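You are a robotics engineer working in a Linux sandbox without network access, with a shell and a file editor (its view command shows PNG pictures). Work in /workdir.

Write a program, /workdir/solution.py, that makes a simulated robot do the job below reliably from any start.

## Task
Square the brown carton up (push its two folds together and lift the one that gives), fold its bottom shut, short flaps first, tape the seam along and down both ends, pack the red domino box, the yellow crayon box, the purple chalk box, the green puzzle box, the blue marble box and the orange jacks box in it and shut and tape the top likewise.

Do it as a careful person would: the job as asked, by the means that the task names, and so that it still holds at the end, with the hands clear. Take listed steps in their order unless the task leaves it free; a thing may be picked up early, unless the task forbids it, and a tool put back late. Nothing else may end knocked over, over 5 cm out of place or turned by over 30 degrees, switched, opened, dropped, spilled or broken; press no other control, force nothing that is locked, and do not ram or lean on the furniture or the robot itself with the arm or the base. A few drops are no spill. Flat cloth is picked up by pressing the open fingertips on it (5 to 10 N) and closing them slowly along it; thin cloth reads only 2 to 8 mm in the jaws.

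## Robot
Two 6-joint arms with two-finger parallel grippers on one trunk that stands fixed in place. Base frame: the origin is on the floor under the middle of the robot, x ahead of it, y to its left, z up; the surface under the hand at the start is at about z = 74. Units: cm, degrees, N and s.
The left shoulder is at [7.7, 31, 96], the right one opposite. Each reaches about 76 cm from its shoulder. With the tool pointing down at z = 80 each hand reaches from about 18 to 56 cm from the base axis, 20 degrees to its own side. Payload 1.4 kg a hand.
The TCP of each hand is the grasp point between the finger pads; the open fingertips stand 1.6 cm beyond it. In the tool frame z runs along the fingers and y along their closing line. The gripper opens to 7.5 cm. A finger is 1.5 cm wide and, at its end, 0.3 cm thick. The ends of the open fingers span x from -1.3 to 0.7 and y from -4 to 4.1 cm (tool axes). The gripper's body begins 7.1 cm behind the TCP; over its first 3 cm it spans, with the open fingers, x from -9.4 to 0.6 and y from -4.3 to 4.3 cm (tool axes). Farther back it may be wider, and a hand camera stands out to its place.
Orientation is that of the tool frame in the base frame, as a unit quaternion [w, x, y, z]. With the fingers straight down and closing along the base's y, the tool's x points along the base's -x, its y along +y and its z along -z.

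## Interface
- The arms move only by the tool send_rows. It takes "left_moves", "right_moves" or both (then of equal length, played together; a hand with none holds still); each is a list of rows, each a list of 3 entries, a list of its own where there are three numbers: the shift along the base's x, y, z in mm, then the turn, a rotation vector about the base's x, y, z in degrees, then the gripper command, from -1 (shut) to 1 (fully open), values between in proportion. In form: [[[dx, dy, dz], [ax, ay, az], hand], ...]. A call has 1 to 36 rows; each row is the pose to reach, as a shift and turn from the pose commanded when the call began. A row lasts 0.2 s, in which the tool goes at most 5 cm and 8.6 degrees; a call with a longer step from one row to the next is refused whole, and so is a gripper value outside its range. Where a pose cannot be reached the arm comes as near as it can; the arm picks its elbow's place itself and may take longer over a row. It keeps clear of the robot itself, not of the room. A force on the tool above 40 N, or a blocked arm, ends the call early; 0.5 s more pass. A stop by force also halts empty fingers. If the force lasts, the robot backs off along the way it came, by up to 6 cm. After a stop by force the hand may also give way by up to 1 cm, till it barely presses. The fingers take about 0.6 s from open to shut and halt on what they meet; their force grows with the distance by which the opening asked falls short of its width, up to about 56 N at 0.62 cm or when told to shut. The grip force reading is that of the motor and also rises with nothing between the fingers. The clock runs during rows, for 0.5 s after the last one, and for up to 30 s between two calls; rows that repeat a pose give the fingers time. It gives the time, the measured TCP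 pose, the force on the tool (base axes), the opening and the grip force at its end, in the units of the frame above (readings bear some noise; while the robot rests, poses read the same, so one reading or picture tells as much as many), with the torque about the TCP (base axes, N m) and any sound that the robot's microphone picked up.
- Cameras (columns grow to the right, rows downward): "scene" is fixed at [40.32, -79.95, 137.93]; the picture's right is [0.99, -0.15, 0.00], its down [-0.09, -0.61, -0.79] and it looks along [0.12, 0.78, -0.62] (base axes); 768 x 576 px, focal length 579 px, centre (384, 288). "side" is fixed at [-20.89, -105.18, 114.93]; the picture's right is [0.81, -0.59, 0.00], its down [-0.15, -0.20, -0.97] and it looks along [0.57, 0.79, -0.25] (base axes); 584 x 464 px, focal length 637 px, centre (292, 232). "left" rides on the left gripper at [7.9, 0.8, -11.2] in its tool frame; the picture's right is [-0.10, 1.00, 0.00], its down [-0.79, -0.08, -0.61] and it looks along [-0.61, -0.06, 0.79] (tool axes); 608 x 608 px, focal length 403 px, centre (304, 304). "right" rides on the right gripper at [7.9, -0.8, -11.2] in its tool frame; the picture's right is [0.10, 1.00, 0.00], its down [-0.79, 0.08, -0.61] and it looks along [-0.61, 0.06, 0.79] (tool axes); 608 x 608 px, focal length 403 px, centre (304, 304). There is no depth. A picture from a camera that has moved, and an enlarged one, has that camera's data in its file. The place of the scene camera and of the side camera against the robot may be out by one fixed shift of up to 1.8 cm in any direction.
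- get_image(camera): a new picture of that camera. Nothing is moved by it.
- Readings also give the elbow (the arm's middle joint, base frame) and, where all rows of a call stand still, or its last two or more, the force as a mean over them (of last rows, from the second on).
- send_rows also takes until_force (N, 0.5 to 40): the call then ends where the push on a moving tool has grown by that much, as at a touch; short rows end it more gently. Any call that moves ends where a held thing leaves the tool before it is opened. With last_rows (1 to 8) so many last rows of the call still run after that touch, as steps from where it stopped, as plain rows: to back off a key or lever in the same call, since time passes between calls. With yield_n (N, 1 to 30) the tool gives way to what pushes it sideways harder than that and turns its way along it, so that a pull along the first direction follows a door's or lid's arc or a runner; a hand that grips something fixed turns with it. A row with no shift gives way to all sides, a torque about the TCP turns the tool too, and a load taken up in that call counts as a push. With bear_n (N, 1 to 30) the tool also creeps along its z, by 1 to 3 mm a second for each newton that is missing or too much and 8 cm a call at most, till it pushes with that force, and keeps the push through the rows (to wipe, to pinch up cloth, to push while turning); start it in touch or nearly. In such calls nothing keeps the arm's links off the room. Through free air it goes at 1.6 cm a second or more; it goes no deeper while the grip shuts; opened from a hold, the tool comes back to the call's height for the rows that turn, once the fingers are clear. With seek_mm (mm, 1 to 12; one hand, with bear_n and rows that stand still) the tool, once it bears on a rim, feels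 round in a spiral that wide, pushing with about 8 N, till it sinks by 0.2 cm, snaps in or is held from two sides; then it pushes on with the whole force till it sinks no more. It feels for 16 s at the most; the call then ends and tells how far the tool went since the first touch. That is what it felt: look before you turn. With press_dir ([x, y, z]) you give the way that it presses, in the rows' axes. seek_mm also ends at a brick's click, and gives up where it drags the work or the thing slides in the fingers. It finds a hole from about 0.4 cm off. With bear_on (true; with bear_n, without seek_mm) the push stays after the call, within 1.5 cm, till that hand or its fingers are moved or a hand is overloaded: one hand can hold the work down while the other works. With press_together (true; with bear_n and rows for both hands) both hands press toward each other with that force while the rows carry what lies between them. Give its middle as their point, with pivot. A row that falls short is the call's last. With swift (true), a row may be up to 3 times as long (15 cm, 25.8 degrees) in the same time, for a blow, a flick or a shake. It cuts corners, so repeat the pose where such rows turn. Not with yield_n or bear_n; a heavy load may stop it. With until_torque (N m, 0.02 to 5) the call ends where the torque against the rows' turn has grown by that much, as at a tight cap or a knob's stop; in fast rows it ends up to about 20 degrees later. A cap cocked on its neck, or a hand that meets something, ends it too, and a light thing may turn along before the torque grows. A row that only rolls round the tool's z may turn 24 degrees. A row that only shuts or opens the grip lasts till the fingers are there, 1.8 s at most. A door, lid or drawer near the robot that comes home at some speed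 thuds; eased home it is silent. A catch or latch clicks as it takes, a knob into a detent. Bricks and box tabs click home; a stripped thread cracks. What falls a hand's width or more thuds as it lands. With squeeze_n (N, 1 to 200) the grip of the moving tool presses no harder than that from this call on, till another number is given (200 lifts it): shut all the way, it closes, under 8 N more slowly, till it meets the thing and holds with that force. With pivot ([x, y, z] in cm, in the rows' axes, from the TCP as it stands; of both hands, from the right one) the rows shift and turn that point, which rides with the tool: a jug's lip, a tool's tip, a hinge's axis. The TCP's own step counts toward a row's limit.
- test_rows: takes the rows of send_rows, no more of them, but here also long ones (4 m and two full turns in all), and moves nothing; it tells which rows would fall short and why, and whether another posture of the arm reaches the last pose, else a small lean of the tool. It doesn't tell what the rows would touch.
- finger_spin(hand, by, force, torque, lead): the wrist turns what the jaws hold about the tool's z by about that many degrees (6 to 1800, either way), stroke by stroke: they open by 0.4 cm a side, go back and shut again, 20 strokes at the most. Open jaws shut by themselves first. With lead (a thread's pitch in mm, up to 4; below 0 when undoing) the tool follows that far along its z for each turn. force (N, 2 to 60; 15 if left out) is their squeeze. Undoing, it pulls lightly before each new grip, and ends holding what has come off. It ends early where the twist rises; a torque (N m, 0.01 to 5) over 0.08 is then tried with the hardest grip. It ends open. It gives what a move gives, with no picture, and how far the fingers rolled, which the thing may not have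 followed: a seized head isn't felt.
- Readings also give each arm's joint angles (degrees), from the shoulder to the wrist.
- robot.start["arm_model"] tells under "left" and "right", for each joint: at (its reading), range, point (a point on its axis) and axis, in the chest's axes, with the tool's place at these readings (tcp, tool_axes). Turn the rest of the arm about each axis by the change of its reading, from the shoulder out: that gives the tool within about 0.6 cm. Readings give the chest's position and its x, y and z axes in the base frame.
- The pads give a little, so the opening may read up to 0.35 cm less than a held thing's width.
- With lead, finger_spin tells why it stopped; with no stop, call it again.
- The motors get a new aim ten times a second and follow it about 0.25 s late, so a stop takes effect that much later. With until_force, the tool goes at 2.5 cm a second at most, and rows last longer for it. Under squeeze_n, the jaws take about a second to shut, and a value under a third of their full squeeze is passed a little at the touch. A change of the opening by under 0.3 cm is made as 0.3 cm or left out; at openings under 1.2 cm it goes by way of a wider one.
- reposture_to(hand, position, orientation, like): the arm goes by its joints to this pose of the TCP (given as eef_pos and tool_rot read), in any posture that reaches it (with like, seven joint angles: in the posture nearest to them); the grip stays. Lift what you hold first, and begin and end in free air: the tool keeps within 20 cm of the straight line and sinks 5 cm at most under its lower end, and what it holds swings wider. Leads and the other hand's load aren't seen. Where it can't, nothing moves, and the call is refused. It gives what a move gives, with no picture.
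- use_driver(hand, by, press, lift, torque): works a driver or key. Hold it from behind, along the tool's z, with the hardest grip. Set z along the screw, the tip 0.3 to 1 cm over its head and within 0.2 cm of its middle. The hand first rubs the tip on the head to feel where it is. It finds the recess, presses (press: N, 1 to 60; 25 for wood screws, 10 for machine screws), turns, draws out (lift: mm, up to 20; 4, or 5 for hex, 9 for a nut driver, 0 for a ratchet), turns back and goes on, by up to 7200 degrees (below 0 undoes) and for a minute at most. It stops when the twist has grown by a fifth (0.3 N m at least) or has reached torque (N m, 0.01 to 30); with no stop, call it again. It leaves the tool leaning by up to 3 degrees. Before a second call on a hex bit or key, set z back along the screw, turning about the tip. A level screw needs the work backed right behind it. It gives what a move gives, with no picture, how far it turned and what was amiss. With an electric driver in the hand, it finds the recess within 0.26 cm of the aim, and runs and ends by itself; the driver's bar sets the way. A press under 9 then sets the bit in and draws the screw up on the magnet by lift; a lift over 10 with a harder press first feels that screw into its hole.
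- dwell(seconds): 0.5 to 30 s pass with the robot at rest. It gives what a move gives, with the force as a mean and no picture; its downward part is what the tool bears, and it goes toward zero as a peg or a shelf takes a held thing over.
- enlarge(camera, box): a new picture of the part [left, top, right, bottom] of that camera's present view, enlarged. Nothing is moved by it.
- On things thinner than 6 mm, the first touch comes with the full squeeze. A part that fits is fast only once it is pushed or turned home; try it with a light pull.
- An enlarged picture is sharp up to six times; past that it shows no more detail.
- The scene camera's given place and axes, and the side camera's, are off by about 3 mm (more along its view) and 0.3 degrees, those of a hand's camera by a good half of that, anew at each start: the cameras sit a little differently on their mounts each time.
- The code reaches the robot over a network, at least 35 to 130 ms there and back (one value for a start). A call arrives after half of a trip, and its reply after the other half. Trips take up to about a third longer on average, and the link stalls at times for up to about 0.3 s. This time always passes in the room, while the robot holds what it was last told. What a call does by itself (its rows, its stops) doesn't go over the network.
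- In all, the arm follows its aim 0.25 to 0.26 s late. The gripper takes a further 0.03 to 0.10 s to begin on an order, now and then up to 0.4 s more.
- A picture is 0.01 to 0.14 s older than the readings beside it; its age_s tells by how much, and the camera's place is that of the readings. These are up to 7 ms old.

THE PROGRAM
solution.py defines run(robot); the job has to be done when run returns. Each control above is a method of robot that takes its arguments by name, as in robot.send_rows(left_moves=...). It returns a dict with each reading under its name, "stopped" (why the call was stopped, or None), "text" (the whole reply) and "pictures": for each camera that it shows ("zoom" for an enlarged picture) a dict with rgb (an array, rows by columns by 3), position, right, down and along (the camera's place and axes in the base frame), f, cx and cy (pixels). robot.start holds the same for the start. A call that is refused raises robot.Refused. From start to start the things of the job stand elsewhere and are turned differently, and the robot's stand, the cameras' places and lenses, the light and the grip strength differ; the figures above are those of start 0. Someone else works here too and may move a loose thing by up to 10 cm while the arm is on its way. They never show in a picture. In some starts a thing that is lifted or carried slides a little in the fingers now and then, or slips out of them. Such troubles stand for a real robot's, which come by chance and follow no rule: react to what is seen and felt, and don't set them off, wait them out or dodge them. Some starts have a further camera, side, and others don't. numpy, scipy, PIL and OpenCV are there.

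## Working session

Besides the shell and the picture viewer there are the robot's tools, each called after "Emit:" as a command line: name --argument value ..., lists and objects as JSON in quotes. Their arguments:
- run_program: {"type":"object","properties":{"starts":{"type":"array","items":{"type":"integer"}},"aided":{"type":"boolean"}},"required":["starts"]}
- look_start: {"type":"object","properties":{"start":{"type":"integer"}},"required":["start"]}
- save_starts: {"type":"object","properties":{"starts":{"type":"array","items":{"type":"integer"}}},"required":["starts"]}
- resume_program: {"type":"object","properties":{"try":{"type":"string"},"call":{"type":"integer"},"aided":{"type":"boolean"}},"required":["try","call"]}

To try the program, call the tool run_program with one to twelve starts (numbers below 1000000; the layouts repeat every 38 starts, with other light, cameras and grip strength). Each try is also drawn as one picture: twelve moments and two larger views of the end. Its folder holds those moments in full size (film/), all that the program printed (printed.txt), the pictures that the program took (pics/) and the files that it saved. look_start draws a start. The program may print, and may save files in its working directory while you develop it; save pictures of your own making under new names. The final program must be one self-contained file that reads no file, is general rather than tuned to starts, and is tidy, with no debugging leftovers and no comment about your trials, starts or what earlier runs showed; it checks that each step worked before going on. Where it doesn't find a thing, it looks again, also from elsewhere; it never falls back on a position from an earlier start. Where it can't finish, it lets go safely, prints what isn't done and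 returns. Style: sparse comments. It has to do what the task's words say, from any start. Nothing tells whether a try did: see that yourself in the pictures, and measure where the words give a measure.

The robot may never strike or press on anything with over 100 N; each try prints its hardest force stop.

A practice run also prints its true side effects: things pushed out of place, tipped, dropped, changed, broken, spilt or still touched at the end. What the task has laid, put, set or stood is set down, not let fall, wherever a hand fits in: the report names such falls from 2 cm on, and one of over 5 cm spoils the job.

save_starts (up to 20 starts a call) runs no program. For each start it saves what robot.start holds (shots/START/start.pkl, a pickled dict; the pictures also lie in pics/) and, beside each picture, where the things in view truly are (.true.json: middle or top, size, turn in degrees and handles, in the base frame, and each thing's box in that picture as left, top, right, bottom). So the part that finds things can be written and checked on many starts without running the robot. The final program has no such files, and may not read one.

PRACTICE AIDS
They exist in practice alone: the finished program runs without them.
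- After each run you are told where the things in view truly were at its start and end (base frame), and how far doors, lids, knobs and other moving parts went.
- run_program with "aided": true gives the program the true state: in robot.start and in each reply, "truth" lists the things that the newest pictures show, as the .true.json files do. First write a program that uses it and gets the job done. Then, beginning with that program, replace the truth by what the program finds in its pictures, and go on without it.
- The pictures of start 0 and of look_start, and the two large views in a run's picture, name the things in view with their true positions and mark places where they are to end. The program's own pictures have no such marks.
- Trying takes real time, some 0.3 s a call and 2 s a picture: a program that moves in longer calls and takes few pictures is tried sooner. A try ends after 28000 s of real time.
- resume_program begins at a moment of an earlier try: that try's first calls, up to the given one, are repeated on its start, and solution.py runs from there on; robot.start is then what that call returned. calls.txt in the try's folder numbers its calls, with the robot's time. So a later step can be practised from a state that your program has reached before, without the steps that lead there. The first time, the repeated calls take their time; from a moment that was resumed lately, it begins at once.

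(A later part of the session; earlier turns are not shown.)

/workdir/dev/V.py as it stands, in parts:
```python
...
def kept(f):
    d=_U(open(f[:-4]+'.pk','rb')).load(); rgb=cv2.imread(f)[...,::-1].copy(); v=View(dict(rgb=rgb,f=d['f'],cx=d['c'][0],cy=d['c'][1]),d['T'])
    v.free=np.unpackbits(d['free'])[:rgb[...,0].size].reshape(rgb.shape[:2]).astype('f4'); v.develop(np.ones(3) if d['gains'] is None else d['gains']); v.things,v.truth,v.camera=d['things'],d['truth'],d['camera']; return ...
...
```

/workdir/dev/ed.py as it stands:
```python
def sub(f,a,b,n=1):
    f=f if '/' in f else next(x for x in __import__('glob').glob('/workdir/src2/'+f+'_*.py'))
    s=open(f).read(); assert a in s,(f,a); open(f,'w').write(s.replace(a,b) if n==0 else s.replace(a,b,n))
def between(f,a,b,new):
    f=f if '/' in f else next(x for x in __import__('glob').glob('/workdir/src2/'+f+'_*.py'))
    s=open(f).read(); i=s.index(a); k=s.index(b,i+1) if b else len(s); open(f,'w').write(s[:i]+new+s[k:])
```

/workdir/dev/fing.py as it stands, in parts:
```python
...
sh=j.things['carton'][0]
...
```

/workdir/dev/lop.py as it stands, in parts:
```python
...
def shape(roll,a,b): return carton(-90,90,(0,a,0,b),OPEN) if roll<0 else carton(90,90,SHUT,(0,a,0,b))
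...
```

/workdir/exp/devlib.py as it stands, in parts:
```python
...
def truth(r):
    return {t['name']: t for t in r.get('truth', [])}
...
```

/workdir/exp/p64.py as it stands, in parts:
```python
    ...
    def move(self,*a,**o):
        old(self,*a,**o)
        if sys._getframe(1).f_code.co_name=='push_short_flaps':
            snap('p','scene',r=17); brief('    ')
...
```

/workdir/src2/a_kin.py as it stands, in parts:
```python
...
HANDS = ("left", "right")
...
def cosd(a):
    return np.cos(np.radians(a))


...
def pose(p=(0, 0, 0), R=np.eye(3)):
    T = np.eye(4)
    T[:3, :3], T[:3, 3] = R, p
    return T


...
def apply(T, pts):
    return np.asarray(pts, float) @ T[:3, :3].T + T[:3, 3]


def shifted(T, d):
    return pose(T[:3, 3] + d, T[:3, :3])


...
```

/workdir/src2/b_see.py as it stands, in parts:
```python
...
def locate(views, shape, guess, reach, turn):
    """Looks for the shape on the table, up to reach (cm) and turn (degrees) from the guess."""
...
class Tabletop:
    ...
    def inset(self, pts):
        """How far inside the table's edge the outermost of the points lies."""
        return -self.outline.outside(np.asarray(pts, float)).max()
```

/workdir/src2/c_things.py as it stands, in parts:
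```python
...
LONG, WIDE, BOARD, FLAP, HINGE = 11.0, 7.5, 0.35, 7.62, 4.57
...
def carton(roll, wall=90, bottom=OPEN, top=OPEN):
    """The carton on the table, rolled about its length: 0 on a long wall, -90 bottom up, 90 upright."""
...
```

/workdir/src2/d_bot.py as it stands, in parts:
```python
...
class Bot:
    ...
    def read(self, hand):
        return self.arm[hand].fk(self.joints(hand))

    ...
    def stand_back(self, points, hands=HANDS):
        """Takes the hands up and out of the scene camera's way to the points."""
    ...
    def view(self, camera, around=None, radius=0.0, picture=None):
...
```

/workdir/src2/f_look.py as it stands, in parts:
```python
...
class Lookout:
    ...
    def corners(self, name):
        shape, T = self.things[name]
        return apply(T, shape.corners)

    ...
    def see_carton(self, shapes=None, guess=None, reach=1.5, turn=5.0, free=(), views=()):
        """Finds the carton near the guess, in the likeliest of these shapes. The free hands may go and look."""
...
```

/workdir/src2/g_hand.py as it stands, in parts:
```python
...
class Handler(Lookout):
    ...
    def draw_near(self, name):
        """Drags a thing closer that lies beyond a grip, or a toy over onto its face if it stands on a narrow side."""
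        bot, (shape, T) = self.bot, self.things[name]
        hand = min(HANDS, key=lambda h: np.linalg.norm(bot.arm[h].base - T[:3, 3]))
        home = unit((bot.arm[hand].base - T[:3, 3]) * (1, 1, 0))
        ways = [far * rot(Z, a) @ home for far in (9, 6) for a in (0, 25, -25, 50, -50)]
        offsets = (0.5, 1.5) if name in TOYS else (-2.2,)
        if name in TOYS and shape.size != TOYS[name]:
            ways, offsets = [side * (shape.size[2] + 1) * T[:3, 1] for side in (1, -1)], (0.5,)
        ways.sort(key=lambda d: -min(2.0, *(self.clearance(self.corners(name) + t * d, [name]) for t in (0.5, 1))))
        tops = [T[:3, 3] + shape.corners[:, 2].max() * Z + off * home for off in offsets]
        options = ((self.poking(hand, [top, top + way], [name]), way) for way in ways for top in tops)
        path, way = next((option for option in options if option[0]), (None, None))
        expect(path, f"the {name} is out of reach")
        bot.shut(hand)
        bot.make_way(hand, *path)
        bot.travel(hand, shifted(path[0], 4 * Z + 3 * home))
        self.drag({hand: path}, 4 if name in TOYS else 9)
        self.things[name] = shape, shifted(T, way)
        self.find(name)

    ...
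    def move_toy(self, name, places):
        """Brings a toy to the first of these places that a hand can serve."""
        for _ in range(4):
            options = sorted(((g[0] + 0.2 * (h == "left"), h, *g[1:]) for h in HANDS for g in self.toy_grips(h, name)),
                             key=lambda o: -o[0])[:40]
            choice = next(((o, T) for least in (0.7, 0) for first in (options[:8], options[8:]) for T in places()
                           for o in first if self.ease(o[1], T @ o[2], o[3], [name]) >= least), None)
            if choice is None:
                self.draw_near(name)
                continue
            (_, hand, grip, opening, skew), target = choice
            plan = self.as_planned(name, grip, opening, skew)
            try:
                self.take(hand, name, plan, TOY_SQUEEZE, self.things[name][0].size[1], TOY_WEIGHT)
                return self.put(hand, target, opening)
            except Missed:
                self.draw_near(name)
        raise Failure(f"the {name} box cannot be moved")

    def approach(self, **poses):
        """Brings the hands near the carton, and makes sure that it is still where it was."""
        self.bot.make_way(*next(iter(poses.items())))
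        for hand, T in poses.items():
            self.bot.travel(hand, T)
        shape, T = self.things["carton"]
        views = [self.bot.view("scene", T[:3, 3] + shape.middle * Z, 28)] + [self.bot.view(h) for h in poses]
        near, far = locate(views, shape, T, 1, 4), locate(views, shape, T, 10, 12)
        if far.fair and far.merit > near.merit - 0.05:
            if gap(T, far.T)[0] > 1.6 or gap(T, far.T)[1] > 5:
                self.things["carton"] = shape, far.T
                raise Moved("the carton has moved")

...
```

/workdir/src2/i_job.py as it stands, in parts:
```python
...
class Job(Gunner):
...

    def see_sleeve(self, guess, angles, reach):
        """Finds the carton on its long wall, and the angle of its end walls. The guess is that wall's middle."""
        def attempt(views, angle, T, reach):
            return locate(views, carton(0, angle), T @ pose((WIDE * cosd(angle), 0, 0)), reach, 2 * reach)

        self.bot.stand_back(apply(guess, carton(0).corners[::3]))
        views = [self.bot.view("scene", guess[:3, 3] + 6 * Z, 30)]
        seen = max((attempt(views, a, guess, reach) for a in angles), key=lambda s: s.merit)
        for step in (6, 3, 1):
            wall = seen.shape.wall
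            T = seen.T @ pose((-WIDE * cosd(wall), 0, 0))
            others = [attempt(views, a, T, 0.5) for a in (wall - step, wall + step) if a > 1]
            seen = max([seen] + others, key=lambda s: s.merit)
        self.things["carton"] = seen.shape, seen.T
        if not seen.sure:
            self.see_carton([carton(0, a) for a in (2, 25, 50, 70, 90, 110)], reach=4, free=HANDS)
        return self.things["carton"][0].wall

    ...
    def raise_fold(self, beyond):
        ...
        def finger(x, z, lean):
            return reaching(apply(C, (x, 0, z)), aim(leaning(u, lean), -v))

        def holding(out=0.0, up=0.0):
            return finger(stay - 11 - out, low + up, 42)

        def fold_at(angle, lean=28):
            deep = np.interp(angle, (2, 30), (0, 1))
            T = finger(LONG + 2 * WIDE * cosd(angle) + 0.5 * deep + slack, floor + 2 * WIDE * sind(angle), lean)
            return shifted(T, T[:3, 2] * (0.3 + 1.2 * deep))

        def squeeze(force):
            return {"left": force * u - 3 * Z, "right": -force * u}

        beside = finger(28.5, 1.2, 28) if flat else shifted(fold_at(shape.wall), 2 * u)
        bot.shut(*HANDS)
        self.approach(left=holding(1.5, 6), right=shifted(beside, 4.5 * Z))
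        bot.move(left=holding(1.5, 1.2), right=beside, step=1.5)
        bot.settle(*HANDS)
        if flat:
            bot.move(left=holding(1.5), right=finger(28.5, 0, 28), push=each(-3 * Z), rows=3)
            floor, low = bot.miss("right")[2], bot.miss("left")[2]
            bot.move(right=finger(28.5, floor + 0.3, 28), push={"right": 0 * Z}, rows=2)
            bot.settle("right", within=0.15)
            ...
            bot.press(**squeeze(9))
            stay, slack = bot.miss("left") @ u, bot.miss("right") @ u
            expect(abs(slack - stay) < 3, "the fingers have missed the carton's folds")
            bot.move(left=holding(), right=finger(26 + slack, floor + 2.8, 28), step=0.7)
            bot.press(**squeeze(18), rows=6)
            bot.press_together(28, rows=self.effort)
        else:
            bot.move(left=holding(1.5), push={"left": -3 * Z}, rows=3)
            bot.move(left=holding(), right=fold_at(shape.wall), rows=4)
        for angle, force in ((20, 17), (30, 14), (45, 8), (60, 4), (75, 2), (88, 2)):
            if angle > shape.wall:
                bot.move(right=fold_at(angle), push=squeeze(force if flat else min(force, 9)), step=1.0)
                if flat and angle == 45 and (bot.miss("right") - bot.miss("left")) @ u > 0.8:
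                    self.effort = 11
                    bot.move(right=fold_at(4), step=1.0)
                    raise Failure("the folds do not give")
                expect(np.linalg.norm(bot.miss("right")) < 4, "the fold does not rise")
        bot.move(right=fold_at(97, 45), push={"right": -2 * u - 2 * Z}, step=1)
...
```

View /workdir/pics/a.png

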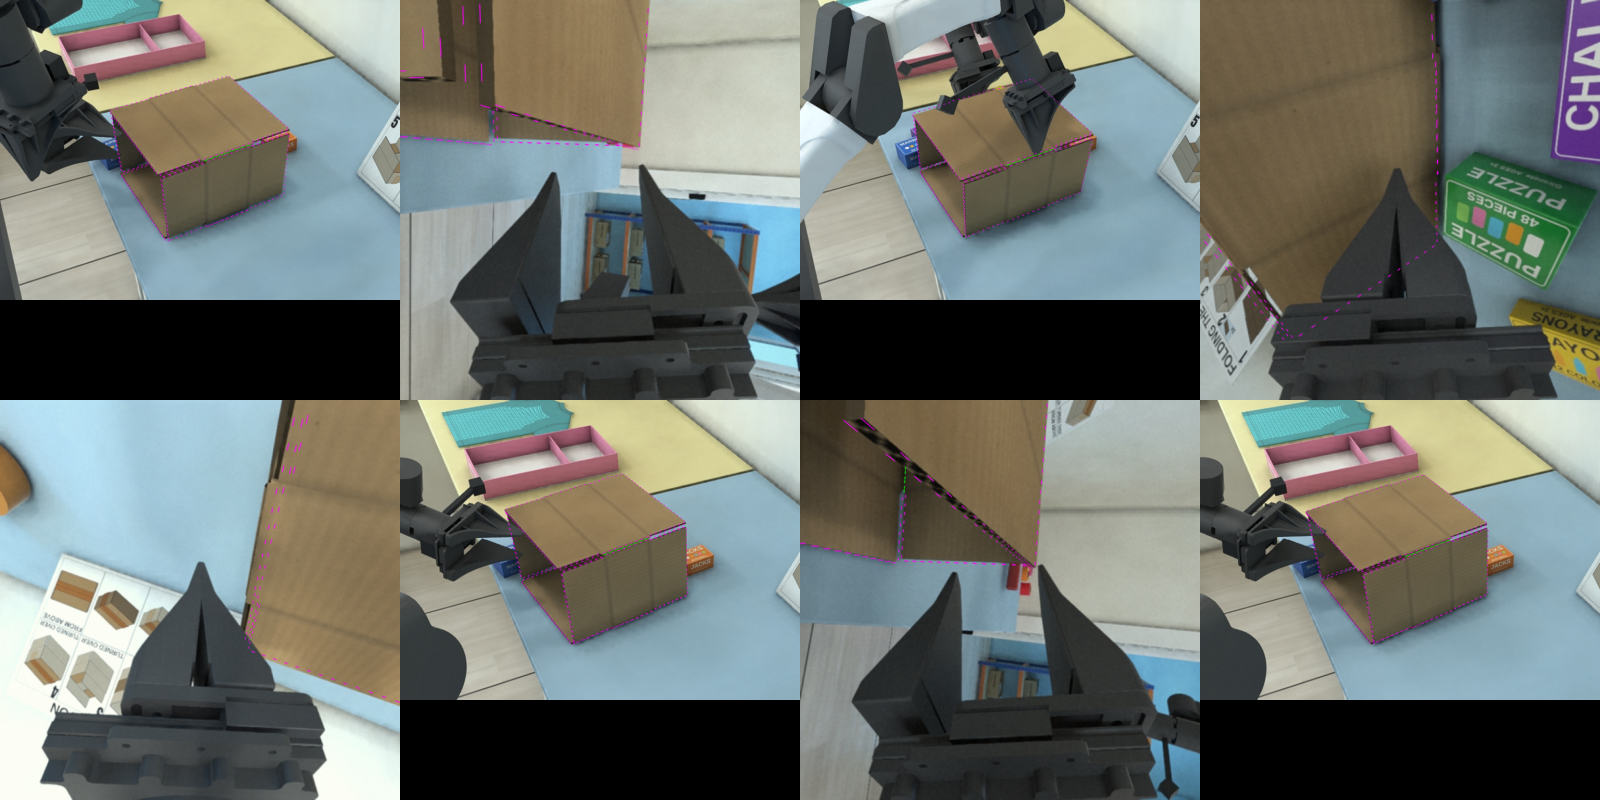

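```bash
cd /workdir; cat > /tmp/p.py <<'E'
exec(open('/workdir/dev/V.py').read())
def fit(views,guess,angles,offs,reach=3):
    def attempt(views, angle, T, reach):
        return locate(views, carton(0, angle), T @ pose((WIDE * cosd(angle), 0, 0)), reach, 2 * reach)
    seen = max((attempt(views, a, guess@pose(o*X), reach) for a in angles for o in offs), key=lambda s: s.merit)
    for step in (6, 3, 1):
        wall = seen.shape.wall
        T = seen.T @ pose((-WIDE * cosd(wall), 0, 0))
        others = [attempt(views, a, T, 0.5) for a in (wall - step, wall + step) if a > 1]
        seen = max([seen] + others, key=lambda s: s.merit)
    return seen
for f in sorted(glob.glob('runs/13[046]_*/s*_see_sleeve_scene.png')):
    v=kept(f); sh,T=v.things['carton']
    if sh.wall<8: continue
    c=v.truth.get('brown carton'); fl={k.split()[2]:t['now'] for k,t in v.truth.items() if k.endswith('wall') and 'now' in t}
    w=fl.get('left',fl.get('right',180-fl.get('back',999)))
    g=T@pose((-WIDE*cosd(sh.wall),0,0)); out=[]
    for offs in ((0,),(0,-4.5)):
        s=fit([v],g,(2,25,50,70,90),offs); B=s.T@pose((-WIDE*cosd(s.shape.wall),0,0)); out.append(f'{s.shape.wall} y{B[1,3]:.1f} m{s.merit:.2f} {int(s.sure)}')
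    print(f[5:21],'true',w,c and c['centre'][1],'guess %.1f'%g[1,3],'|',' | '.join(out))
E
time python3 /tmp/p.py
```

```text
130_start58/s069 true 91.1 -10.7 guess -13.6 | 91 y-10.3 m1.65 1 | 91 y-10.3 m1.65 1
130_start59/s037 true 90.9 -9.8 guess -12.9 | 91 y-9.9 m1.60 1 | 91 y-9.9 m1.60 1
130_start60/s037 true 90.8 -12.2 guess -13.7 | 91 y-12.2 m1.62 1 | 91 y-12.2 m1.62 1
130_start61/s045 true 91.1 -12.5 guess -13.7 | 90 y-12.2 m1.64 1 | 90 y-12.2 m1.64 1
130_start62/s037 true 91.2 -10.7 guess -12.5 | 91 y-10.5 m1.65 1 | 91 y-10.5 m1.65 1
130_start63/s038 true 91.1 -13.1 guess -13.5 | 91 y-12.8 m1.63 1 | 91 y-12.8 m1.63 1
130_start64/s042 true 79.5 -9.5 guess -14.5 | 80 y-9.4 m1.58 1 | 87 y-11.6 m1.16 1
130_start64/s046 true 92.2 -5.6 guess -6.4 | 93 y-5.4 m1.62 1 | 93 y-5.4 m1.62 1
130_start65/s039 true 91.1 -12.4 guess -13.4 | 91 y-12.5 m1.50 1 | 91 y-12.5 m1.50 1
134_start66/s037 true 91.2 -11.8 guess -12.7 | 91 y-12.0 m1.71 1 | 91 y-12.0 m1.71 1
134_start67/s035 true 90.9 -10.3 guess -13.7 | 91 y-10.7 m1.69 1 | 91 y-10.7 m1.69 1
134_start68/s046 true 91.2 -11.1 guess -13.3 | 91 y-10.9 m1.61 1 | 91 y-10.9 m1.61 1
134_start71/s056 true 91.4 -14.5 guess -13.9 | 92 y-14.4 m1.74 1 | 92 y-14.4 m1.74 1
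134_start72/s040 true 91.3 -12.7 guess -13.6 | 91 y-12.7 m1.68 1 | 91 y-12.7 m1.68 1
134_start73/s046 true 90.9 -9.9 guess -12.9 | 91 y-10.3 m1.50 1 | 91 y-10.3 m1.50 1
134_start74/s041 true 91.3 -13.7 guess -14.2 | 92 y-13.8 m1.64 1 | 92 y-13.8 m1.64 1
134_start75/s036 true 91.4 -10.7 guess -13.9 | 91 y-10.5 m1.59 1 | 91 y-10.5 m1.59 1
136_start76/s036 true 91.0 -10.7 guess -13.8 | 91 y-11.1 m1.66 1 | 91 y-11.1 m1.66 1
136_start77/s044 true 91.5 -10.7 guess -13.3 | 91 y-10.5 m1.64 1 | 91 y-10.5 m1.64 1
136_start78/s037 true 91.3 -14.1 guess -14.2 | 92 y-13.9 m1.60 1 | 92 y-13.9 m1.60 1
136_start79/s038 true 91.2 -10.9 guess -13.1 | 91 y-10.6 m1.57 1 | 91 y-10.6 m1.57 1
136_start80/s041 true 91.3 -15.0 guess -14.2 | 91 y-14.4 m1.46 1 | 91 y-14.4 m1.46 1
136_start81/s040 true 91.4 -11.8 guess -13.9 | 92 y-11.5 m1.59 1 | 92 y-11.5 m1.59 1
136_start82/s092 true 73.3 -8.2 guess -13.7 | 86 y-12.1 m1.02 1 | 73 y-8.1 m1.62 1
136_start82/s096 true 15.1 -6.2 guess -9.2 | 16 y-6.5 m1.61 1 | 16 y-6.5 m1.61 1
136_start82/s100 true 83.0 0.6 guess -3.5 | 86 y-0.1 m1.29 1 | 86 y-0.1 m1.29 1
136_start82/s111 true 76.8 0.8 guess 1.7 | 78 y0.8 m1.43 1 | 78 y0.8 m1.42 1
136_start82/s115 true 92.5 5.1 guess 3.8 | 93 y5.1 m1.60 1 | 93 y5.1 m1.60 1
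136_start83/s036 true 91.0 -9.8 guess -13.0 | 91 y-9.8 m1.61 1 | 91 y-9.8 m1.61 1
real	0m28.418s
user	0m28.360s
sys	0m0.156s
```

```bash
cd /workdir; cat > /tmp/p.py <<'E'
exec(open('/workdir/dev/V.py').read())
def fit(views,guess):
    def attempt(angle, T, level, reach):
        return locate(views, carton(0, angle), T @ pose((-level * WIDE * cosd(angle), 0, 0)), reach, 2 * reach)
    seen = max((attempt(a, guess@pose(o*X), -1, 3) for a in (2,25,50,70,80,90) for o in (0,-4.5)), key=lambda s: s.merit)
    for step in (8, 4, 2, 1):
        wall = seen.shape.wall
        others = [attempt(a, seen.T @ pose((level*WIDE * cosd(wall), 0, 0)), level, 0.5) for a in (wall - step, wall + step) for level in (-1,1) if a > 1]
        seen = max([seen] + others, key=lambda s: s.merit)
    return seen
for f in sorted(glob.glob('runs/13[046]_*/s*_see_sleeve_scene.png')):
    v=kept(f); sh,T=v.things['carton']
    c=v.truth.get('brown carton'); fl={k.split()[2]:t['now'] for k,t in v.truth.items() if k.endswith('wall') and 'now' in t}
    w=fl.get('left',fl.get('right',180-fl.get('back',999)))
    g=T@pose((-WIDE*cosd(sh.wall),0,0)); t=time.time()
    s=fit([v],g); B=s.T@pose((-WIDE*cosd(s.shape.wall),0,0))
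    print(f'{f[14:16]}: {w:.0f}/{s.shape.wall} dy{(B[1,3]-c["centre"][1]) if c else 0:.1f} m{s.merit:.2f} {time.time()-t:.1f}s',end=' | ')
E
time python3 /tmp/p.py
```

```text
58: 2/2 dy0.4 m1.74 1.0s | 58: 2/3 dy0.2 m1.85 1.0s | 58: 91/91 dy0.4 m1.65 1.0s | 59: 2/3 dy-0.3 m1.84 0.9s | 59: 91/91 dy-0.1 m1.60 0.8s | 60: 2/3 dy-0.2 m1.95 0.7s | 60: 91/91 dy0.0 m1.62 0.9s | 61: -819/2 dy0.1 m1.85 0.9s | 61: 2/3 dy0.0 m1.91 0.9s | 61: 91/90 dy0.3 m1.64 1.0s | 62: 2/3 dy0.1 m1.93 0.8s | 62: 91/91 dy0.2 m1.65 1.0s | 63: 2/3 dy0.0 m1.87 0.8s | 63: 91/91 dy0.3 m1.63 0.9s | 64: 2/3 dy0.0 m1.87 1.0s | 64: 80/79 dy0.3 m1.59 0.9s | 64: 92/93 dy0.2 m1.62 0.9s | 65: 2/4 dy-0.4 m1.85 0.7s | 65: 91/91 dy-0.1 m1.50 0.9s | 66: 2/3 dy-0.4 m1.88 0.8s | 66: 91/92 dy-0.4 m1.73 0.8s | 67: 2/2 dy-0.5 m1.92 0.7s | 67: 91/91 dy-0.4 m1.69 0.8s | 68: 2/2 dy0.2 m1.72 0.8s | 68: 91/91 dy0.2 m1.61 0.9s | 71: 2/2 dy0.0 m1.91 0.9s | 71: 91/92 dy0.1 m1.74 0.8s | 72: 2/2 dy-0.1 m1.79 0.7s | 72: 91/92 dy-0.1 m1.70 0.9s | 73: 2/3 dy-0.3 m1.85 0.8s | 73: 2/3 dy-0.3 m1.90 0.8s | 73: 91/91 dy-0.4 m1.51 0.9s | 74: -819/2 dy0.0 m1.71 0.9s | 74: 91/92 dy-0.1 m1.64 0.9s | 75: 2/3 dy-0.0 m1.83 1.0s | 75: 91/92 dy0.1 m1.63 0.9s | 76: 2/2 dy-0.4 m1.83 0.7s | 76: 91/91 dy-0.4 m1.66 0.9s | 77: 2/3 dy0.0 m1.87 0.9s | 77: 92/91 dy0.2 m1.64 1.0s | 78: 2/3 dy0.5 m1.86 0.7s | 78: 91/91 dy0.4 m1.61 0.9s | 79: 2/3 dy0.0 m1.86 0.9s | 79: 91/91 dy0.3 m1.57 0.8s | 80: 2/2 dy0.0 m1.69 0.9s | 80: 91/91 dy0.6 m1.47 0.9s | 81: 2/3 dy0.5 m1.86 0.6s | 81: 91/92 dy0.3 m1.59 0.8s | 82: 2/2 dy0.0 m1.87 0.8s | 82: 73/73 dy0.1 m1.62 1.0s | 82: 15/14 dy0.2 m1.68 1.1s | 82: 83/84 dy0.0 m1.54 0.9s | 82: 77/77 dy-0.0 m1.55 1.0s | 82: 92/93 dy0.0 m1.60 1.0s | 83: 2/3 dy0.1 m1.83 0.8s | 83: 91/91 dy-0.0 m1.61 0.9s | 
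real	0m50.217s
user	0m50.252s
sys	0m0.244s
```

```bash
cd /workdir; cat > /tmp/e.py <<'E'
exec(open('/workdir/dev/ed.py').read())
between('i','        def attempt(views, angle, T, reach):','        self.things["carton"] = seen.shape, seen.T\n        if not seen.sure:',
'''        def attempt(angle, T, level, reach):
            """T is the middle of the lower (level -1) or of the upper wall (1), as seen from above."""
            return locate(views, carton(0, angle), T @ pose(-level * WIDE * cosd(angle) * X), reach, 2 * reach)

        self.bot.stand_back(apply(guess, carton(0).corners[::3]))
        views = [self.bot.view("scene", guess[:3, 3] + 6 * Z, 30)]
        seen = max((attempt(a, guess @ pose(x * X), -1, 3) for a in (2, 25, 50, 70, 80, 90) for x in (0, -4.5)),
                   key=lambda s: s.merit)
        for step in (8, 4, 2, 1):
            wall = seen.shape.wall
            others = [attempt(a, seen.T @ pose(level * WIDE * cosd(wall) * X), level, 0.5)
                      for a in (wall - step, wall + step) for level in (-1, 1) if a > 1]
            seen = max([seen] + others, key=lambda s: s.merit)
''')
sub('i','def see_sleeve(self, guess, angles, reach):\n        """Finds the carton on its long wall, and the angle of its end walls. The guess is that wall\'s middle."""','def see_sleeve(self):\n        """Finds the carton on its long wall, and the angle of its end walls."""')
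sub('i','''        self.bot.stand_back(apply(guess, carton(0).corners[::3]))
''','''        shape, T = self.things["carton"]
        guess = T @ pose(-WIDE * cosd(shape.wall) * X)
        self.bot.stand_back(apply(guess, carton(0).corners[::3]))
''')
sub('i','self.see_carton([carton(0, a) for a in (2, 25, 50, 70, 90, 110)], reach=4, free=HANDS)\n        return','self.see_carton([carton(0, a) for a in (2, 25, 50, 70, 90, 110)], reach=4, free=HANDS)\n        return')
sub('i','''            shape, T = self.things["carton"]
            wall = self.see_sleeve(T @ pose((-WIDE * cosd(shape.wall), 0, 0)), (2, 25, 50, 70, 90), 3)
''','''            wall = self.see_sleeve()
''')
sub('i','''        beside = finger(28.5, 1.2, 28) if flat else shifted(fold_at(shape.wall), 2 * u)
''','''        # each time that the sleeve is bent over, it slides to the left
        strayed = np.clip(C[1, 3] - self.berth[1] - WIDE, 0, 10)
        beside = finger(28.5, 1.2, 28) if flat else shifted(fold_at(shape.wall), (2.5 + strayed) * u)
''')
sub('i','''            bot.move(left=holding(), right=fold_at(shape.wall), rows=4)
''','''            C = shifted(C, strayed * u)
            bot.move(left=holding(), step=0.7)
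            bot.move(left=holding(), right=fold_at(shape.wall), rows=4)
''')
sub('g','''for first in (options[:8], options[8:]) for T in places()
                           for o in first if''','''for first in (options[:8], options[8:])
                           for place in places() for T in (place, slid(place, (0, 0, 180))) for o in first
                           if''')
sub('g','''        ways.sort(key''','''        ways = [way for way in ways if self.table.inset(self.corners(name) + way) > 1.5]
        ways.sort(key''')
E
python3 /tmp/e.py; grep -n "see_sleeve" src2/*.py; sed -n '/def move_toy/,/def approach/p' src2/g_hand.py; sed -n '/^class Tabletop/,/^def /p' src2/b_see.py; sed -n '/CHECKPOINT orange/,/CHECKPOINT half2/p' runs/136_start80/log.txt | cut -c1-200;  sed -n '/CHECKPOINT orange/,/CHECKPOINT half2/p' runs/136_start76/log.txt | cut -c1-200
```

```text
src2/i_job.py:48:    def see_sleeve(self):
src2/i_job.py:74:            wall = self.see_sleeve()
    def move_toy(self, name, places):
        """Brings a toy to the first of these places that a hand can serve."""
        for _ in range(4):
            options = sorted(((g[0] + 0.2 * (h == "left"), h, *g[1:]) for h in HANDS for g in self.toy_grips(h, name)),
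                             key=lambda o: -o[0])[:40]
            choice = next(((o, T) for least in (0.7, 0) for first in (options[:8], options[8:])
                           for place in places() for T in (place, slid(place, (0, 0, 180))) for o in first
                           if self.ease(o[1], T @ o[2], o[3], [name]) >= least), None)
            if choice is None:
                self.draw_near(name)
                continue
            (_, hand, grip, opening, skew), target = choice
            plan = self.as_planned(name, grip, opening, skew)
            try:
                self.take(hand, name, plan, TOY_SQUEEZE, self.things[name][0].size[1], TOY_WEIGHT)
                return self.put(hand, target, opening)
            except Missed:
                self.draw_near(name)
        raise Failure(f"the {name} box cannot be moved")

    def approach(self, **poses):
class Tabletop:
    """The table's top: the rectangle along whose rim the views show the table's colour end."""

    def __init__(self, views):
        seen, blue = np.sum([from_above(v, "table") for v in views], 0)
        vote, best = (2 * blue - seen) / np.maximum(seen, 1), (0, None)
        around = np.stack(np.meshgrid(*[np.arange(-73, 73.1, 0.5)] * 2, [0], indexing="ij"), -1)[:, :, 0]
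        for yaw in range(-90, 90):
            off = (np.abs(around @ rot(Z, yaw))[..., :2] - TABLE_SIZE / 2).max(-1)
            score = fftconvolve(vote, -off * np.exp(-off ** 2 / 2), "same")
            middle = CELLS[np.unravel_index(score.argmax(), score.shape)]
            best = max(best, (score.max(), pose(middle, rot(Z, yaw))), key=lambda b: b[0])
        expect(best[0] > 300, "the table is not to be seen")
        self.outline = block(*np.outer(TABLE_SIZE, (-0.5, 0.5)), (-1e3, 1e3), "table", best[1])

    def inset(self, pts):
        """How far inside the table's edge the outermost of the points lies."""
        return -self.outline.outside(np.asarray(pts, float)).max()
CHECKPOINT orange call 1084 t 1615.1 real 1497
  see slide:1663>clamp:1641 (43.0,-13.0,-90)->(43.5,-12.9,-90) r90 w90 n747 sh0.54 sc0.32 v3 | [36.4, -13.2, 78.7] yaw 91.0 tilt 90 wall 92.4 btf=5 fbf=90 lbf=90
  see fold_and_tape:2432>fold_short_flaps:2232 (43.5,-12.9,-90)->(43.6,-12.8,-90) r90 w90 n809 sh0.53 sc0.27 v3 | [36.4, -13.2, 78.7] yaw 91.0 tilt 90 wall 92.4 btf=5 fbf=90 lbf=90
  see fold_short_flaps:2225>spread_long_flaps:2219 (43.6,-12.8,-90)->(44.0,-12.8,-90) r90 w90 n748 sh0.59 sc0.34 v3 | [36.4, -13.3, 78.7] yaw 92.0 tilt 90 wall 92.4 fbf=90 lbf=90
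  see fold_and_tape:2432>fold_short_flaps:2228 (44.0,-12.8,-90)->(44.0,-12.8,-89) r90 w90 n529 sh0.41 sc0.10 v3 | [36.4, -13.3, 78.7] yaw 92.0 tilt 90 wall 92.4 lbf=90 ltf=65 rbf=90 rtf=58
  !! FAIL fold_far_flap:2307>turn_in:2293 the fingers have missed the far flap
  see g:2869>recover:2616 (44.0,-12.8,-89)->(40.7,-11.7,-90) r90 w90 n836 sh0.53 sc0.34 v3 | [33.3, -12.3, 78.7] yaw 92.0 tilt 90 wall 92.4 fbf=90 lbf=90 ltf=88 rtf=58
  see slide:1663>clamp:1641 (43.0,-13.0,-90)->(43.0,-12.7,-87) r90 w90 n749 sh0.52 sc0.36 v3 | [35.5, -13.6, 78.7] yaw 94.0 tilt 90 wall 92.4 fbf=90 lbf=90 ltf=87 rtf=58
  !! FAIL fold_far_flap:2307>turn_in:2293 the fingers have missed the far flap
  see g:2869>recover:2616 (43.0,-12.7,-87)->(40.8,-12.1,-87) r90 w90 n716 sh0.48 sc0.27 v3 | [33.2, -12.9, 78.7] yaw 94.0 tilt 90 wall 92.4 btf=6 fbf=90 lbf=90 ltf=87 rtf=58
  see slide:1663>clamp:1641 (43.0,-13.0,-90)->(43.1,-12.8,-87) r90 w90 n748 sh0.58 sc0.39 v3 | [35.7, -13.6, 78.7] yaw 94.0 tilt 90 wall 92.4 btf=6 fbf=90 lbf=90 ltf=87 rtf=58
  !! FAIL fold_far_flap:2307>turn_in:2293 the fingers have missed the far flap
  see g:2869>recover:2616 (43.1,-12.8,-87)->(40.7,-11.7,-87) r90 w90 n707 sh0.48 sc0.22 v3 | [33.4, -12.7, 78.7] yaw 95.0 tilt 90 wall 92.4 btf=6 fbf=90 lbf=90 ltf=88 rtf=58
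  !! FAIL fold_and_tape:2434>fold_far_flap:2317 the fingers have missed the far flap's end
  see g:2869>recover:2616 (40.8,-11.7,-86)->(40.5,-11.9,-86) r90 w90 n752 sh0.54 sc0.30 v3 | [33.4, -12.7, 78.7] yaw 95.0 tilt 90 wall 92.4 btf=6 fbf=90 ltf=88 rbf=90 rtf=58
  see slide:1663>clamp:1641 (43.0,-13.0,-90)->(43.4,-12.8,-88) r90 w90 n752 sh0.50 sc0.37 v3 | [36.0, -13.5, 78.7] yaw 93.0 tilt 90 wall 92.4 btf=6 fbf=90 lbf=90 ltf=87 rtf=58
  see fold_and_tape:2434>fold_far_flap:2324 (43.4,-12.8,-88)->(43.7,-12.5,-89) r90 w90 n211 sh0.53 sc0.34 v2 | [36.2, -13.3, 78.7] yaw 91.0 tilt 90 wall 92.4 btf=70 ltf=89 rbf=90 rtf=88
  see fold_and_tape:2434>fold_far_flap:2335 (43.7,-12.5,-89)->(43.1,-12.5,-88) r90 w90 n340 sh0.48 sc0.20 v2 | [35.7, -12.7, 78.7] yaw 91.0 tilt 90 wall 92.4 bbf=90 btf=90 lbf=90 ltf=90 rtf=90
  see fold_and_tape:2436>fold_near_flap:2367 (43.1,-12.5,-88)->(43.2,-11.8,-89) r90 w90 n458 sh0.68 sc0.40 v2 | [35.7, -12.7, 78.7] yaw 91.0 tilt 90 wall 92.4 btf=90 fbf=90 ftf=90 ltf=90 rbf=90 rtf=90
  held [-0.2 -0.1  0.5  0.2  0.3  0.1] mid [ 43.3 -38.3  91.5] tilt 90 ([43.7, -38.5, 90.9], 90)
  held [-0.   0.   0.   0.5 -0.1 -1.5] mid [ 44.2 -40.7 102.4] tilt 90 ([44.6, -40.8, 102.0], 91)
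  see tape_half:2411>tape_reaches:2391 (43.2,-11.8,-89)->(43.2,-11.9,-89) r90 w90 n391 sh0.55 sc0.24 v2 | [35.7, -12.7, 78.7] yaw 91.0 tilt 90 wall 92.4 btf=90 fbf=90 ftf=90 ltf=90 rbf=90 rtf=90
  tape [ 6.8 16.3] rips 11 True
  see tape_half:2412>let_up:2418 (43.2,-11.9,-89)->(43.2,-12.3,-90) r90 w90 n758 sh0.46 sc0.29 v3 | [35.7, -12.7, 78.7] yaw 91.0 tilt 90 wall 92.4 btf=90 fbf=90 ftf=90 ltf=90 rtf=90
CHECKPOINT half2 call 1619 t 2299.0 real 2263
CHECKPOINT orange call 930 t 1462.0 real 1357
  see slide:1663>clamp:1641 (43.0,-13.0,-90)->(43.2,-12.8,-89) r90 w90 n354 sh0.80 sc0.55 v1 | [35.5, -12.6, 78.7] yaw 92.0 tilt 90 wall 91.2 btf=4 fbf=90 lbf=90
  see fold_and_tape:2432>fold_short_flaps:2232 (43.2,-12.8,-89)->(43.2,-13.0,-89) r90 w90 n354 sh0.80 sc0.52 v1 | [35.5, -12.6, 78.7] yaw 92.0 tilt 90 wall 91.2 btf=4 fbf=90 lbf=90
  see fold_short_flaps:2225>spread_long_flaps:2219 (43.2,-13.0,-89)->(43.2,-13.0,-88) r90 w90 n355 sh0.85 sc0.59 v1 | [35.5, -12.7, 78.7] yaw 92.0 tilt 90 wall 91.2 fbf=90 lbf=90
  see fold_and_tape:2432>fold_short_flaps:2228 (43.2,-13.0,-88)->(43.2,-12.9,-88) r90 w90 n526 sh0.53 sc0.29 v3 | [35.5, -12.7, 78.7] yaw 92.0 tilt 90 wall 91.2 lbf=90 ltf=65 rtf=59
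  !! FAIL fold_far_flap:2307>turn_in:2293 the fingers have missed the far flap
  see g:2869>recover:2616 (43.2,-12.9,-88)->(41.9,-12.3,-90) r90 w90 n847 sh0.62 sc0.29 v3 | [34.2, -11.9, 78.7] yaw 90.0 tilt 90 wall 92.4 btf=12 fbf=90 lbf=90 ltf=88 rbf=90 rtf=66
  !! RESUME True fold_far_flap:2307>turn_in:2295 stopped in row 3 (right hand): {'left': array([-0.2, -0.5,  0.4]), 'right': array([ 0.5, -0.3,  0.3])} {'left': array([-0.4, -0.5,  0. ]), 'right': arr
  see fold_and_tape:2434>fold_far_flap:2324 (42.0,-12.3,-90)->(42.3,-12.9,-89) r90 w90 n247 sh0.83 sc0.36 v1 | [34.6, -11.9, 78.7] yaw 91.0 tilt 90 wall 92.4 btf=72 ltf=89 rbf=90 rtf=88
  see fold_and_tape:2434>fold_far_flap:2335 (42.3,-12.9,-89)->(41.8,-11.9,-88) r90 w90 n362 sh0.69 sc0.40 v2 | [34.0, -11.6, 78.7] yaw 92.0 tilt 90 wall 92.4 bbf=90 btf=90 lbf=90 ltf=90 rtf=90
  see fold_and_tape:2436>fold_near_flap:2367 (41.8,-11.9,-88)->(41.8,-12.0,-88) r90 w90 n205 sh0.90 sc0.50 v1 | [34.0, -11.6, 78.7] yaw 92.0 tilt 90 wall 92.4 btf=90 fbf=90 ftf=90 ltf=90 rbf=90 rtf=90
  held [-0.2 -0.1  0.5  0.4  1.  -1.3] mid [ 42.8 -38.4  92.1] tilt 91 ([42.6, -37.7, 91.6], 91)
  held [ 0.1  0.  -0.4  0.7 -1.5 -1. ] mid [ 43.3 -41.3 102.3] tilt 89 ([43.0, -40.5, 101.8], 90)
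  see tape_half:2411>tape_reaches:2391 (41.8,-12.0,-88)->(41.8,-12.0,-88) r90 w90 n340 sh0.76 sc0.36 v2 | [34.0, -11.6, 78.7] yaw 92.0 tilt 90 wall 92.4 btf=90 fbf=90 ftf=90 ltf=90 rbf=90 rtf=90
  tape [ 6.8 14.8] rips 10 True
  see tape_half:2412>let_up:2418 (41.8,-12.0,-88)->(41.8,-11.8,-89) r90 w90 n823 sh0.70 sc0.34 v3 | [34.0, -11.6, 78.7] yaw 92.0 tilt 90 wall 92.4 btf=90 ftf=90 lbf=90 ltf=90 rbf=90 rtf=90
CHECKPOINT half2 call 1220 t 1857.3 real 1858
```

```bash
cd /workdir; grep "turn_in\|fold_far" runs/136_start80/trace.txt | awk '$1>1084' | grep -v settle | cut -c1-175 | sed 's/fold_far_flap:[0-9]*>//; s/fold_and_tape:[0-9]*>//' | awk 'NR<=24 || (NR>=40 && NR<=62)'; echo; grep "turn_in" runs/136_start81/trace.txt | awk '$1>800' | grep -v settle | cut -c1-175 | sed 's/fold_far_flap:[0-9]*>//' | head -14
```

```text
1204 jaws:864 l [44.  -4.7 91.3] e[-0.  -0.2 -0.4] r0 w5.99 r [ 43.8 -20.8  91.6] e[-0.2  0.2 -0. ] r0 w5.98
1206 turn_in:2284 l [51.2 -7.2 94.2] e[ 0.2 -0.3  0.8] r1 w5.99 r [ 50.6 -18.3  93.1] e[-0.4  0.3 -0.3] r1 w5.98
1214 turn_in:2286 l [51.2 -6.9 87.8] e[ 0.1  0.1 -0.2] r0 w5.99 r [ 51.8 -18.7  88.6] e[ 0.5 -0.2  0.5] r1 w5.98
1216 turn_in:2288 l [51.2 -7.2 84.4] e[-0.1 -0.2  0.6] r1 w5.99 p[-0. -0. -2.] r [ 51.6 -18.7  84.2] e[ 0.1 -0.1  0.4] r1 w5.98 p[-0. -0. -2.]
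1218 turn_in:2288 l [51.3 -7.1 84.2] e[-0.  -0.2  0.5] r1 w4.91 p[-0. -0. -3.] r [ 51.8 -18.7  84.3] e[ 0.3 -0.2  0.5] r1 w5.1 p[-0. -0. -3.]
1220 turn_in:2288 l [51.5 -7.1 84.3] e[ 0.1 -0.1  0.5] r1 w3.47 p[-0. -0. -5.] r [ 52.1 -18.7  84.4] e[ 0.7 -0.2  0.6] r1 w3.7 p[-0. -0. -4.]
1221 turn_in:2288 l [51.5 -6.9 84.1] e[0.2 0.1 0.3] r1 w2.08 p[-0. -0. -6.] r [ 52.2 -18.8  84.4] e[ 0.8 -0.2  0.6] r2 w3.41 p[-0. -0. -6.]
1222 turn_in:2292>jaws:864 l [51.1 -6.8 84. ] e[-0.3  0.2  0.2] r1 w0.56 p[-0. -0. -6.] r [ 51.2 -18.8  84.2] e[-0.2 -0.3  0.4] r1 w3.38 p[-0. -0. -6.]
1224 turn_in:2295 l [50.1 -6.  84.1] e[-1.1  1.   0.4] r6 w0.62 p[-0. -0. -7.] r [ 51.2 -17.7  84.4] e[-0.1  0.9  0.6] r1 w3.36 p[-0. -0. -8.]
1226 turn_in:2295 l [49.6 -5.8 84.9] e[-1.6  1.1  1.1] r9 w0.73 p[-0. -0. -8.] r [ 50.8 -17.5  85.2] e[-0.5  1.   1.4] r2 w3.46 p[-0. -0. -9.]
1228 turn_in:2295 l [49.1 -5.6 85.3] e[-2.1  1.4  1.6] r11 w1.18 p[-0. -0. -9.] r [ 51.3 -17.2  86. ] e[0.  1.4 2.3] r4 w3.47 p[-0. -0. -9.]
1230 turn_in:2292>jaws:864 l [49.4 -5.9 85.4] e[-1.7  1.   1.7] r9 w1.45 p[-0. -0. -9.] r [ 51.6 -17.6  85.8] e[0.4 1.  2.1] r3 w2.86 p[-0. -0. -9.]
1281 jaws:864 l [ 27.    5.8 106.5] e[ 0.  -0.1  0. ] r1 w6.01 r [ 33.2 -17.5 101.5] e[-0.  -0.1  0. ] r0 w6.01
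1283 turn_in:2284 l [49.5 -6.7 93.2] e[-0.1 -0.1 -0.1] r0 w6.01 r [ 50.1 -18.   93.3] e[-0.2  0.1 -0.1] r0 w6.01
1289 turn_in:2286 l [49.9 -6.9 88.7] e[ 0.  -0.3  0.7] r1 w6.01 r [ 50.7 -18.3  88.3] e[ 0.3 -0.2  0.2] r0 w6.01
1291 turn_in:2288 l [49.8 -7.  84.5] e[-0.2 -0.5  0.7] r2 w6.01 p[-0. -0. -2.] r [ 50.2 -18.4  84.1] e[-0.4 -0.3  0.3] r1 w6.02 p[-0. -0. -2.]
1293 turn_in:2288 l [49.9 -7.  84.4] e[-0.2 -0.5  0.6] r2 w4.94 p[-0. -0. -4.] r [ 50.6 -18.3  84.1] e[ 0.  -0.2  0.3] r1 w4.93 p[-0. -0. -2.]
1295 turn_in:2288 l [50.1 -7.1 84.5] e[ 0.1 -0.6  0.7] r2 w3.58 p[-0. -0. -6.] r [ 50.9 -18.3  84.3] e[ 0.4 -0.2  0.5] r1 w3.47 p[-0. -0. -3.]
1297 turn_in:2288 l [50.3 -6.8 84.2] e[ 0.3 -0.3  0.4] r1 w1.57 p[-0. -0. -8.] r [ 51.  -18.4  84.2] e[ 0.5 -0.3  0.4] r1 w3.46 p[-0. -0. -5.]
1298 turn_in:2292>jaws:864 l [49.9 -6.7 84.1] e[-0.1 -0.2  0.3] r2 w0.61 p[-0. -0. -8.] r [ 50.5 -18.4  84.1] e[-0.  -0.3  0.4] r1 w3.43 p[-0. -0. -5.]
1300 turn_in:2295 l [48.9 -6.  84.4] e[-1.1  0.5  0.7] r6 w0.64 p[-0. -0. -9.] r [ 50.1 -17.6  84.5] e[-0.4  0.5  0.7] r2 w3.55 p[-0. -0. -6.]
1302 turn_in:2295 l [48.8 -6.2 84.3] e[-1.1  0.4  0.6] r7 w0.82 p[-0. -0. -9.] r [ 49.9 -17.6  84.5] e[-0.5  0.5  0.8] r2 w3.53 p[-0. -0. -8.]
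1304 turn_in:2295 l [48.9 -6.4 84.5] e[-0.9  0.2  0.8] r6 w1.57 p[-0. -0. -9.] r [ 50.4 -17.8  84.7] e[-0.   0.4  1. ] r1 w3.48 p[-0. -0. -9.]
1306 turn_in:2292>jaws:864 l [48.8 -6.5 84.5] e[-1.   0.1  0.8] r6 w1.52 p[-0. -0. -9.] r [ 50.7 -18.1  84.7] e[0.4 0.  1. ] r2 w2.48 p[-0. -0. -9.]
1453 jaws:864 l [ 27.2   5.8 106.5] e[ 0.2 -0.1  0.1] r1 w6.02 r [ 33.2 -17.4 101.7] e[-0.   0.1  0.2] r1 w5.99
1455 turn_in:2284 l [50.1 -6.6 93.3] e[-0.1  0.2 -0. ] r0 w6.02 r [ 50.7 -18.5  93.8] e[ 0.1 -0.1  0.4] r0 w5.99
1461 turn_in:2286 l [50.4 -6.9 88.6] e[ 0.  -0.1  0.6] r0 w6.02 r [ 50.7 -18.4  88.2] e[-0.1 -0.   0.1] r0 w5.99
1463 turn_in:2288 l [50.5 -7.3 84.5] e[-0.  -0.6  0.7] r2 w6.04 p[-0. -0. -2.] r [ 50.2 -18.5  84.1] e[-0.8 -0.2  0.3] r1 w5.99 p[-0. -0. -2.]
1465 turn_in:2288 l [50.7 -7.4 84.5] e[ 0.1 -0.6  0.7] r2 w4.99 p[-0. -0. -4.] r [ 50.5 -18.5  84.1] e[-0.5 -0.1  0.3] r1 w4.99 p[-0. -0. -2.]
1467 turn_in:2288 l [50.8 -7.5 84.5] e[ 0.3 -0.7  0.7] r2 w3.5 p[-0. -0. -6.] r [ 50.8 -18.5  84.2] e[-0.2 -0.1  0.4] r1 w3.52 p[-0. -0. -3.]
1469 turn_in:2288 l [50.9 -7.5 84.5] e[ 0.3 -0.7  0.7] r2 w1.73 p[-0. -0. -8.] r [ 50.7 -18.5  84. ] e[-0.3 -0.2  0.2] r1 w3.49 p[-0. -0. -5.]
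1470 turn_in:2292>jaws:864 l [50.3 -7.4 84.3] e[-0.2 -0.7  0.5] r2 w0.36 p[-0. -0. -8.] r [ 50.8 -18.5  84. ] e[-0.2 -0.2  0.2] r1 w3.53 p[-0. -0. -5.]
1472 turn_in:2295 l [50.1 -7.4 84.3] e[-0.4 -0.7  0.6] r2 w0.34 p[-0. -0. -9.] r [ 50.7 -18.5  84. ] e[-0.2 -0.2  0.2] r1 w3.55 p[-0. -0. -5.]
1474 turn_in:2295 l [49.9 -7.4 84.3] e[-0.5 -0.7  0.5] r2 w0.34 p[-0. -0. -9.] r [ 50.6 -18.5  83.8] e[-0.2 -0.2  0.1] r1 w3.54 p[-0. -0. -6.]
1476 turn_in:2295 l [49.7 -7.5 84.2] e[-0.7 -0.7  0.5] r2 w0.34 p[-0. -0. -9.] r [ 50.4 -18.6  83.5] e[-0.3 -0.2 -0.2] r1 w3.52 p[-0. -0. -6.]
1478 turn_in:2292>jaws:864 l [49.7 -7.5 84.2] e[-0.6 -0.7  0.5] r1 w0.32 p[-0. -0. -9.] r [ 51.2 -18.6  84.1] e[ 0.5 -0.2  0.4] r3 w0.31 p[-0. -0. -6.]
1480 turn_in:2295 l [49.6 -7.5 84. ] e[-0.7 -0.8  0.4] r2 w0.32 p[-0. -0. -9.] r [ 51.1 -18.6  84.1] e[ 0.4 -0.2  0.4] r2 w0.3 p[-0. -0. -6.]
1482 turn_in:2295 l [49.4 -7.6 83.7] e[-0.8 -0.8  0.1] r2 w0.32 p[-0. -0. -9.] r [ 50.9 -18.7  83.8] e[ 0.3 -0.3  0.3] r1 w0.3 p[-0. -0. -7.]
1484 fold_far_flap:2308 l [49.9 -7.4 83.9] e[-0.3 -0.6  0.3] r1 w1.97 r [ 51.1 -18.7  83.9] e[ 0.4 -0.4  0.4] r2 w0.3 p[-0. -0. -5.]
1485 fold_far_flap:2309 l [46.5 -4.5 86.5] e[ 0.2  0.  -0.2] r0 w1.99 r [ 51.  -18.7  84. ] e[ 0.4 -0.4  0.4] r3 w0.3 p[-0. -0. -5.]
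1487 jaws:864 l [46.6 -4.7 86.8] e[ 0.2 -0.2  0.1] r1 w0.3 r [ 51.  -18.7  84. ] e[ 0.4 -0.4  0.4] r3 w0.3 p[-0. -0. -5.]
1488 fold_far_flap:2318 l [46.5 -4.6 86.5] e[ 0.2 -0.1 -0.2] r0 w0.3 p[-0. -0. -6.] r [ 51.2 -18.9  84.2] e[ 0.5 -0.5  0.6] r3 w0.3
1489 jaws:864 l [46.5 -4.6 86.5] e[ 0.2 -0.1 -0.1] r0 w0.29 p[-0. -0. -6.] r [ 51.3 -18.8  84.3] e[ 0.6 -0.5  0.7] r3 w1.99
1490 fold_far_flap:2321 l [46.3 -4.8 86.6] e[-0.  -0.2 -0.1] r1 w0.29 p[-0. -0. -6.] r [ 44.2 -23.8  88.9] e[ 0.   0.1 -0.2] r0 w2.0
1491 fold_far_flap:2322 l [45.2 -4.9 84.9] e[-0.1 -0.4  0.2] r2 w0.32 p[-0. -0. -7.]
1492 jaws:864 l [45.2 -5.  84.9] e[-0.1 -0.4  0.1] r2 w0.32 p[-0. -0. -7.] r [ 43.9 -23.8  88.6] e[-0.2  0.1 -0.4] r0 w0.0
1496 fold_far_flap:2327 l [45.2 -4.9 84.8] e[-0.1 -0.4  0.1] r2 w0.32 p[-0. -0. -7.] r [ 47.9 -14.   88.6] e[ 0.3 -0.   0.1] r1 w0.0

1105 turn_in:2284 l [50.5 -7.4 93.8] e[ 0.1 -0.   0.5] r1 w5.98 r [ 49.9 -19.   93.2] e[-0.4 -0.  -0.2] r1 w6.02
1113 turn_in:2286 l [50.1 -7.  87. ] e[-0.5  0.3 -1.1] r2 w5.98 r [ 50.7 -18.9  88.2] e[0.2 0.1 0.2] r0 w6.02
1115 turn_in:2288 l [50.4 -7.3 84.2] e[-0.3  0.1  0.4] r0 w5.98 p[-0. -0. -2.] r [ 50.4 -18.8  84. ] e[-0.3  0.1  0.2] r1 w6.02 p[-0. -0. -2.]
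1117 turn_in:2288 l [50.6 -7.3 84.2] e[-0.1  0.   0.5] r1 w4.9 p[-0. -0. -3.] r [ 50.5 -18.9  83.9] e[-0.1  0.1  0.1] r0 w4.9 p[-0. -0. -2.]
1119 turn_in:2288 l [50.9 -7.4 84.4] e[ 0.2 -0.   0.6] r1 w3.49 p[-0. -0. -4.] r [ 50.8 -18.9  83.9] e[0.1 0.  0.1] r1 w3.49 p[-0. -0. -2.]
1121 turn_in:2288 l [51.3 -7.4 84.4] e[ 0.6 -0.   0.6] r2 w1.76 p[-0. -0. -6.] r [ 50.7 -19.   83.9] e[ 0.  -0.   0.1] r0 w3.46 p[-0. -0. -3.]
1122 turn_in:2292>jaws:864 l [50.8 -7.4 84.4] e[ 0.1 -0.   0.6] r1 w0.35 p[-0. -0. -6.] r [ 50.6 -19.   83.8] e[-0.1 -0.1  0. ] r1 w3.46 p[-0. -0. -3.]
1124 turn_in:2295 l [50.5 -7.5 84.4] e[-0.2 -0.1  0.6] r1 w0.35 p[-0. -0. -8.] r [ 50.5 -19.   83.8] e[-0.1 -0.   0.1] r1 w3.49 p[-0. -0. -3.]
1126 turn_in:2295 l [50.3 -7.4 84.3] e[-0.3 -0.   0.6] r1 w0.32 p[-0. -0. -9.] r [ 50.1 -19.1  83.6] e[-0.4 -0.1 -0.2] r2 w3.49 p[-0. -0. -3.]
1128 turn_in:2295 l [50.2 -7.4 84.2] e[-0.3 -0.1  0.5] r1 w0.32 p[-0. -0. -9.] r [ 50.  -19.   83.4] e[-0.4 -0.1 -0.3] r1 w3.46 p[-0. -0. -2.]
1130 turn_in:2292>jaws:864 l [50.1 -7.4 84.2] e[-0.4 -0.   0.5] r1 w0.29 p[-0. -0. -9.] r [ 50.9 -19.   84.1] e[ 0.4 -0.1  0.4] r1 w0.29 p[-0. -0. -2.]
1132 turn_in:2295 l [50.  -7.4 84. ] e[-0.5 -0.   0.4] r1 w0.29 p[-0. -0. -9.] r [ 50.8 -19.   84.1] e[ 0.4 -0.1  0.4] r1 w0.29 p[-0. -0. -2.]
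1134 turn_in:2295 l [49.8 -7.4 83.8] e[-0.6 -0.   0.2] r1 w0.29 p[-0. -0. -9.] r [ 50.5 -19.1  83.8] e[ 0.2 -0.1  0.2] r0 w0.29 p[-0. -0. -3.]
```

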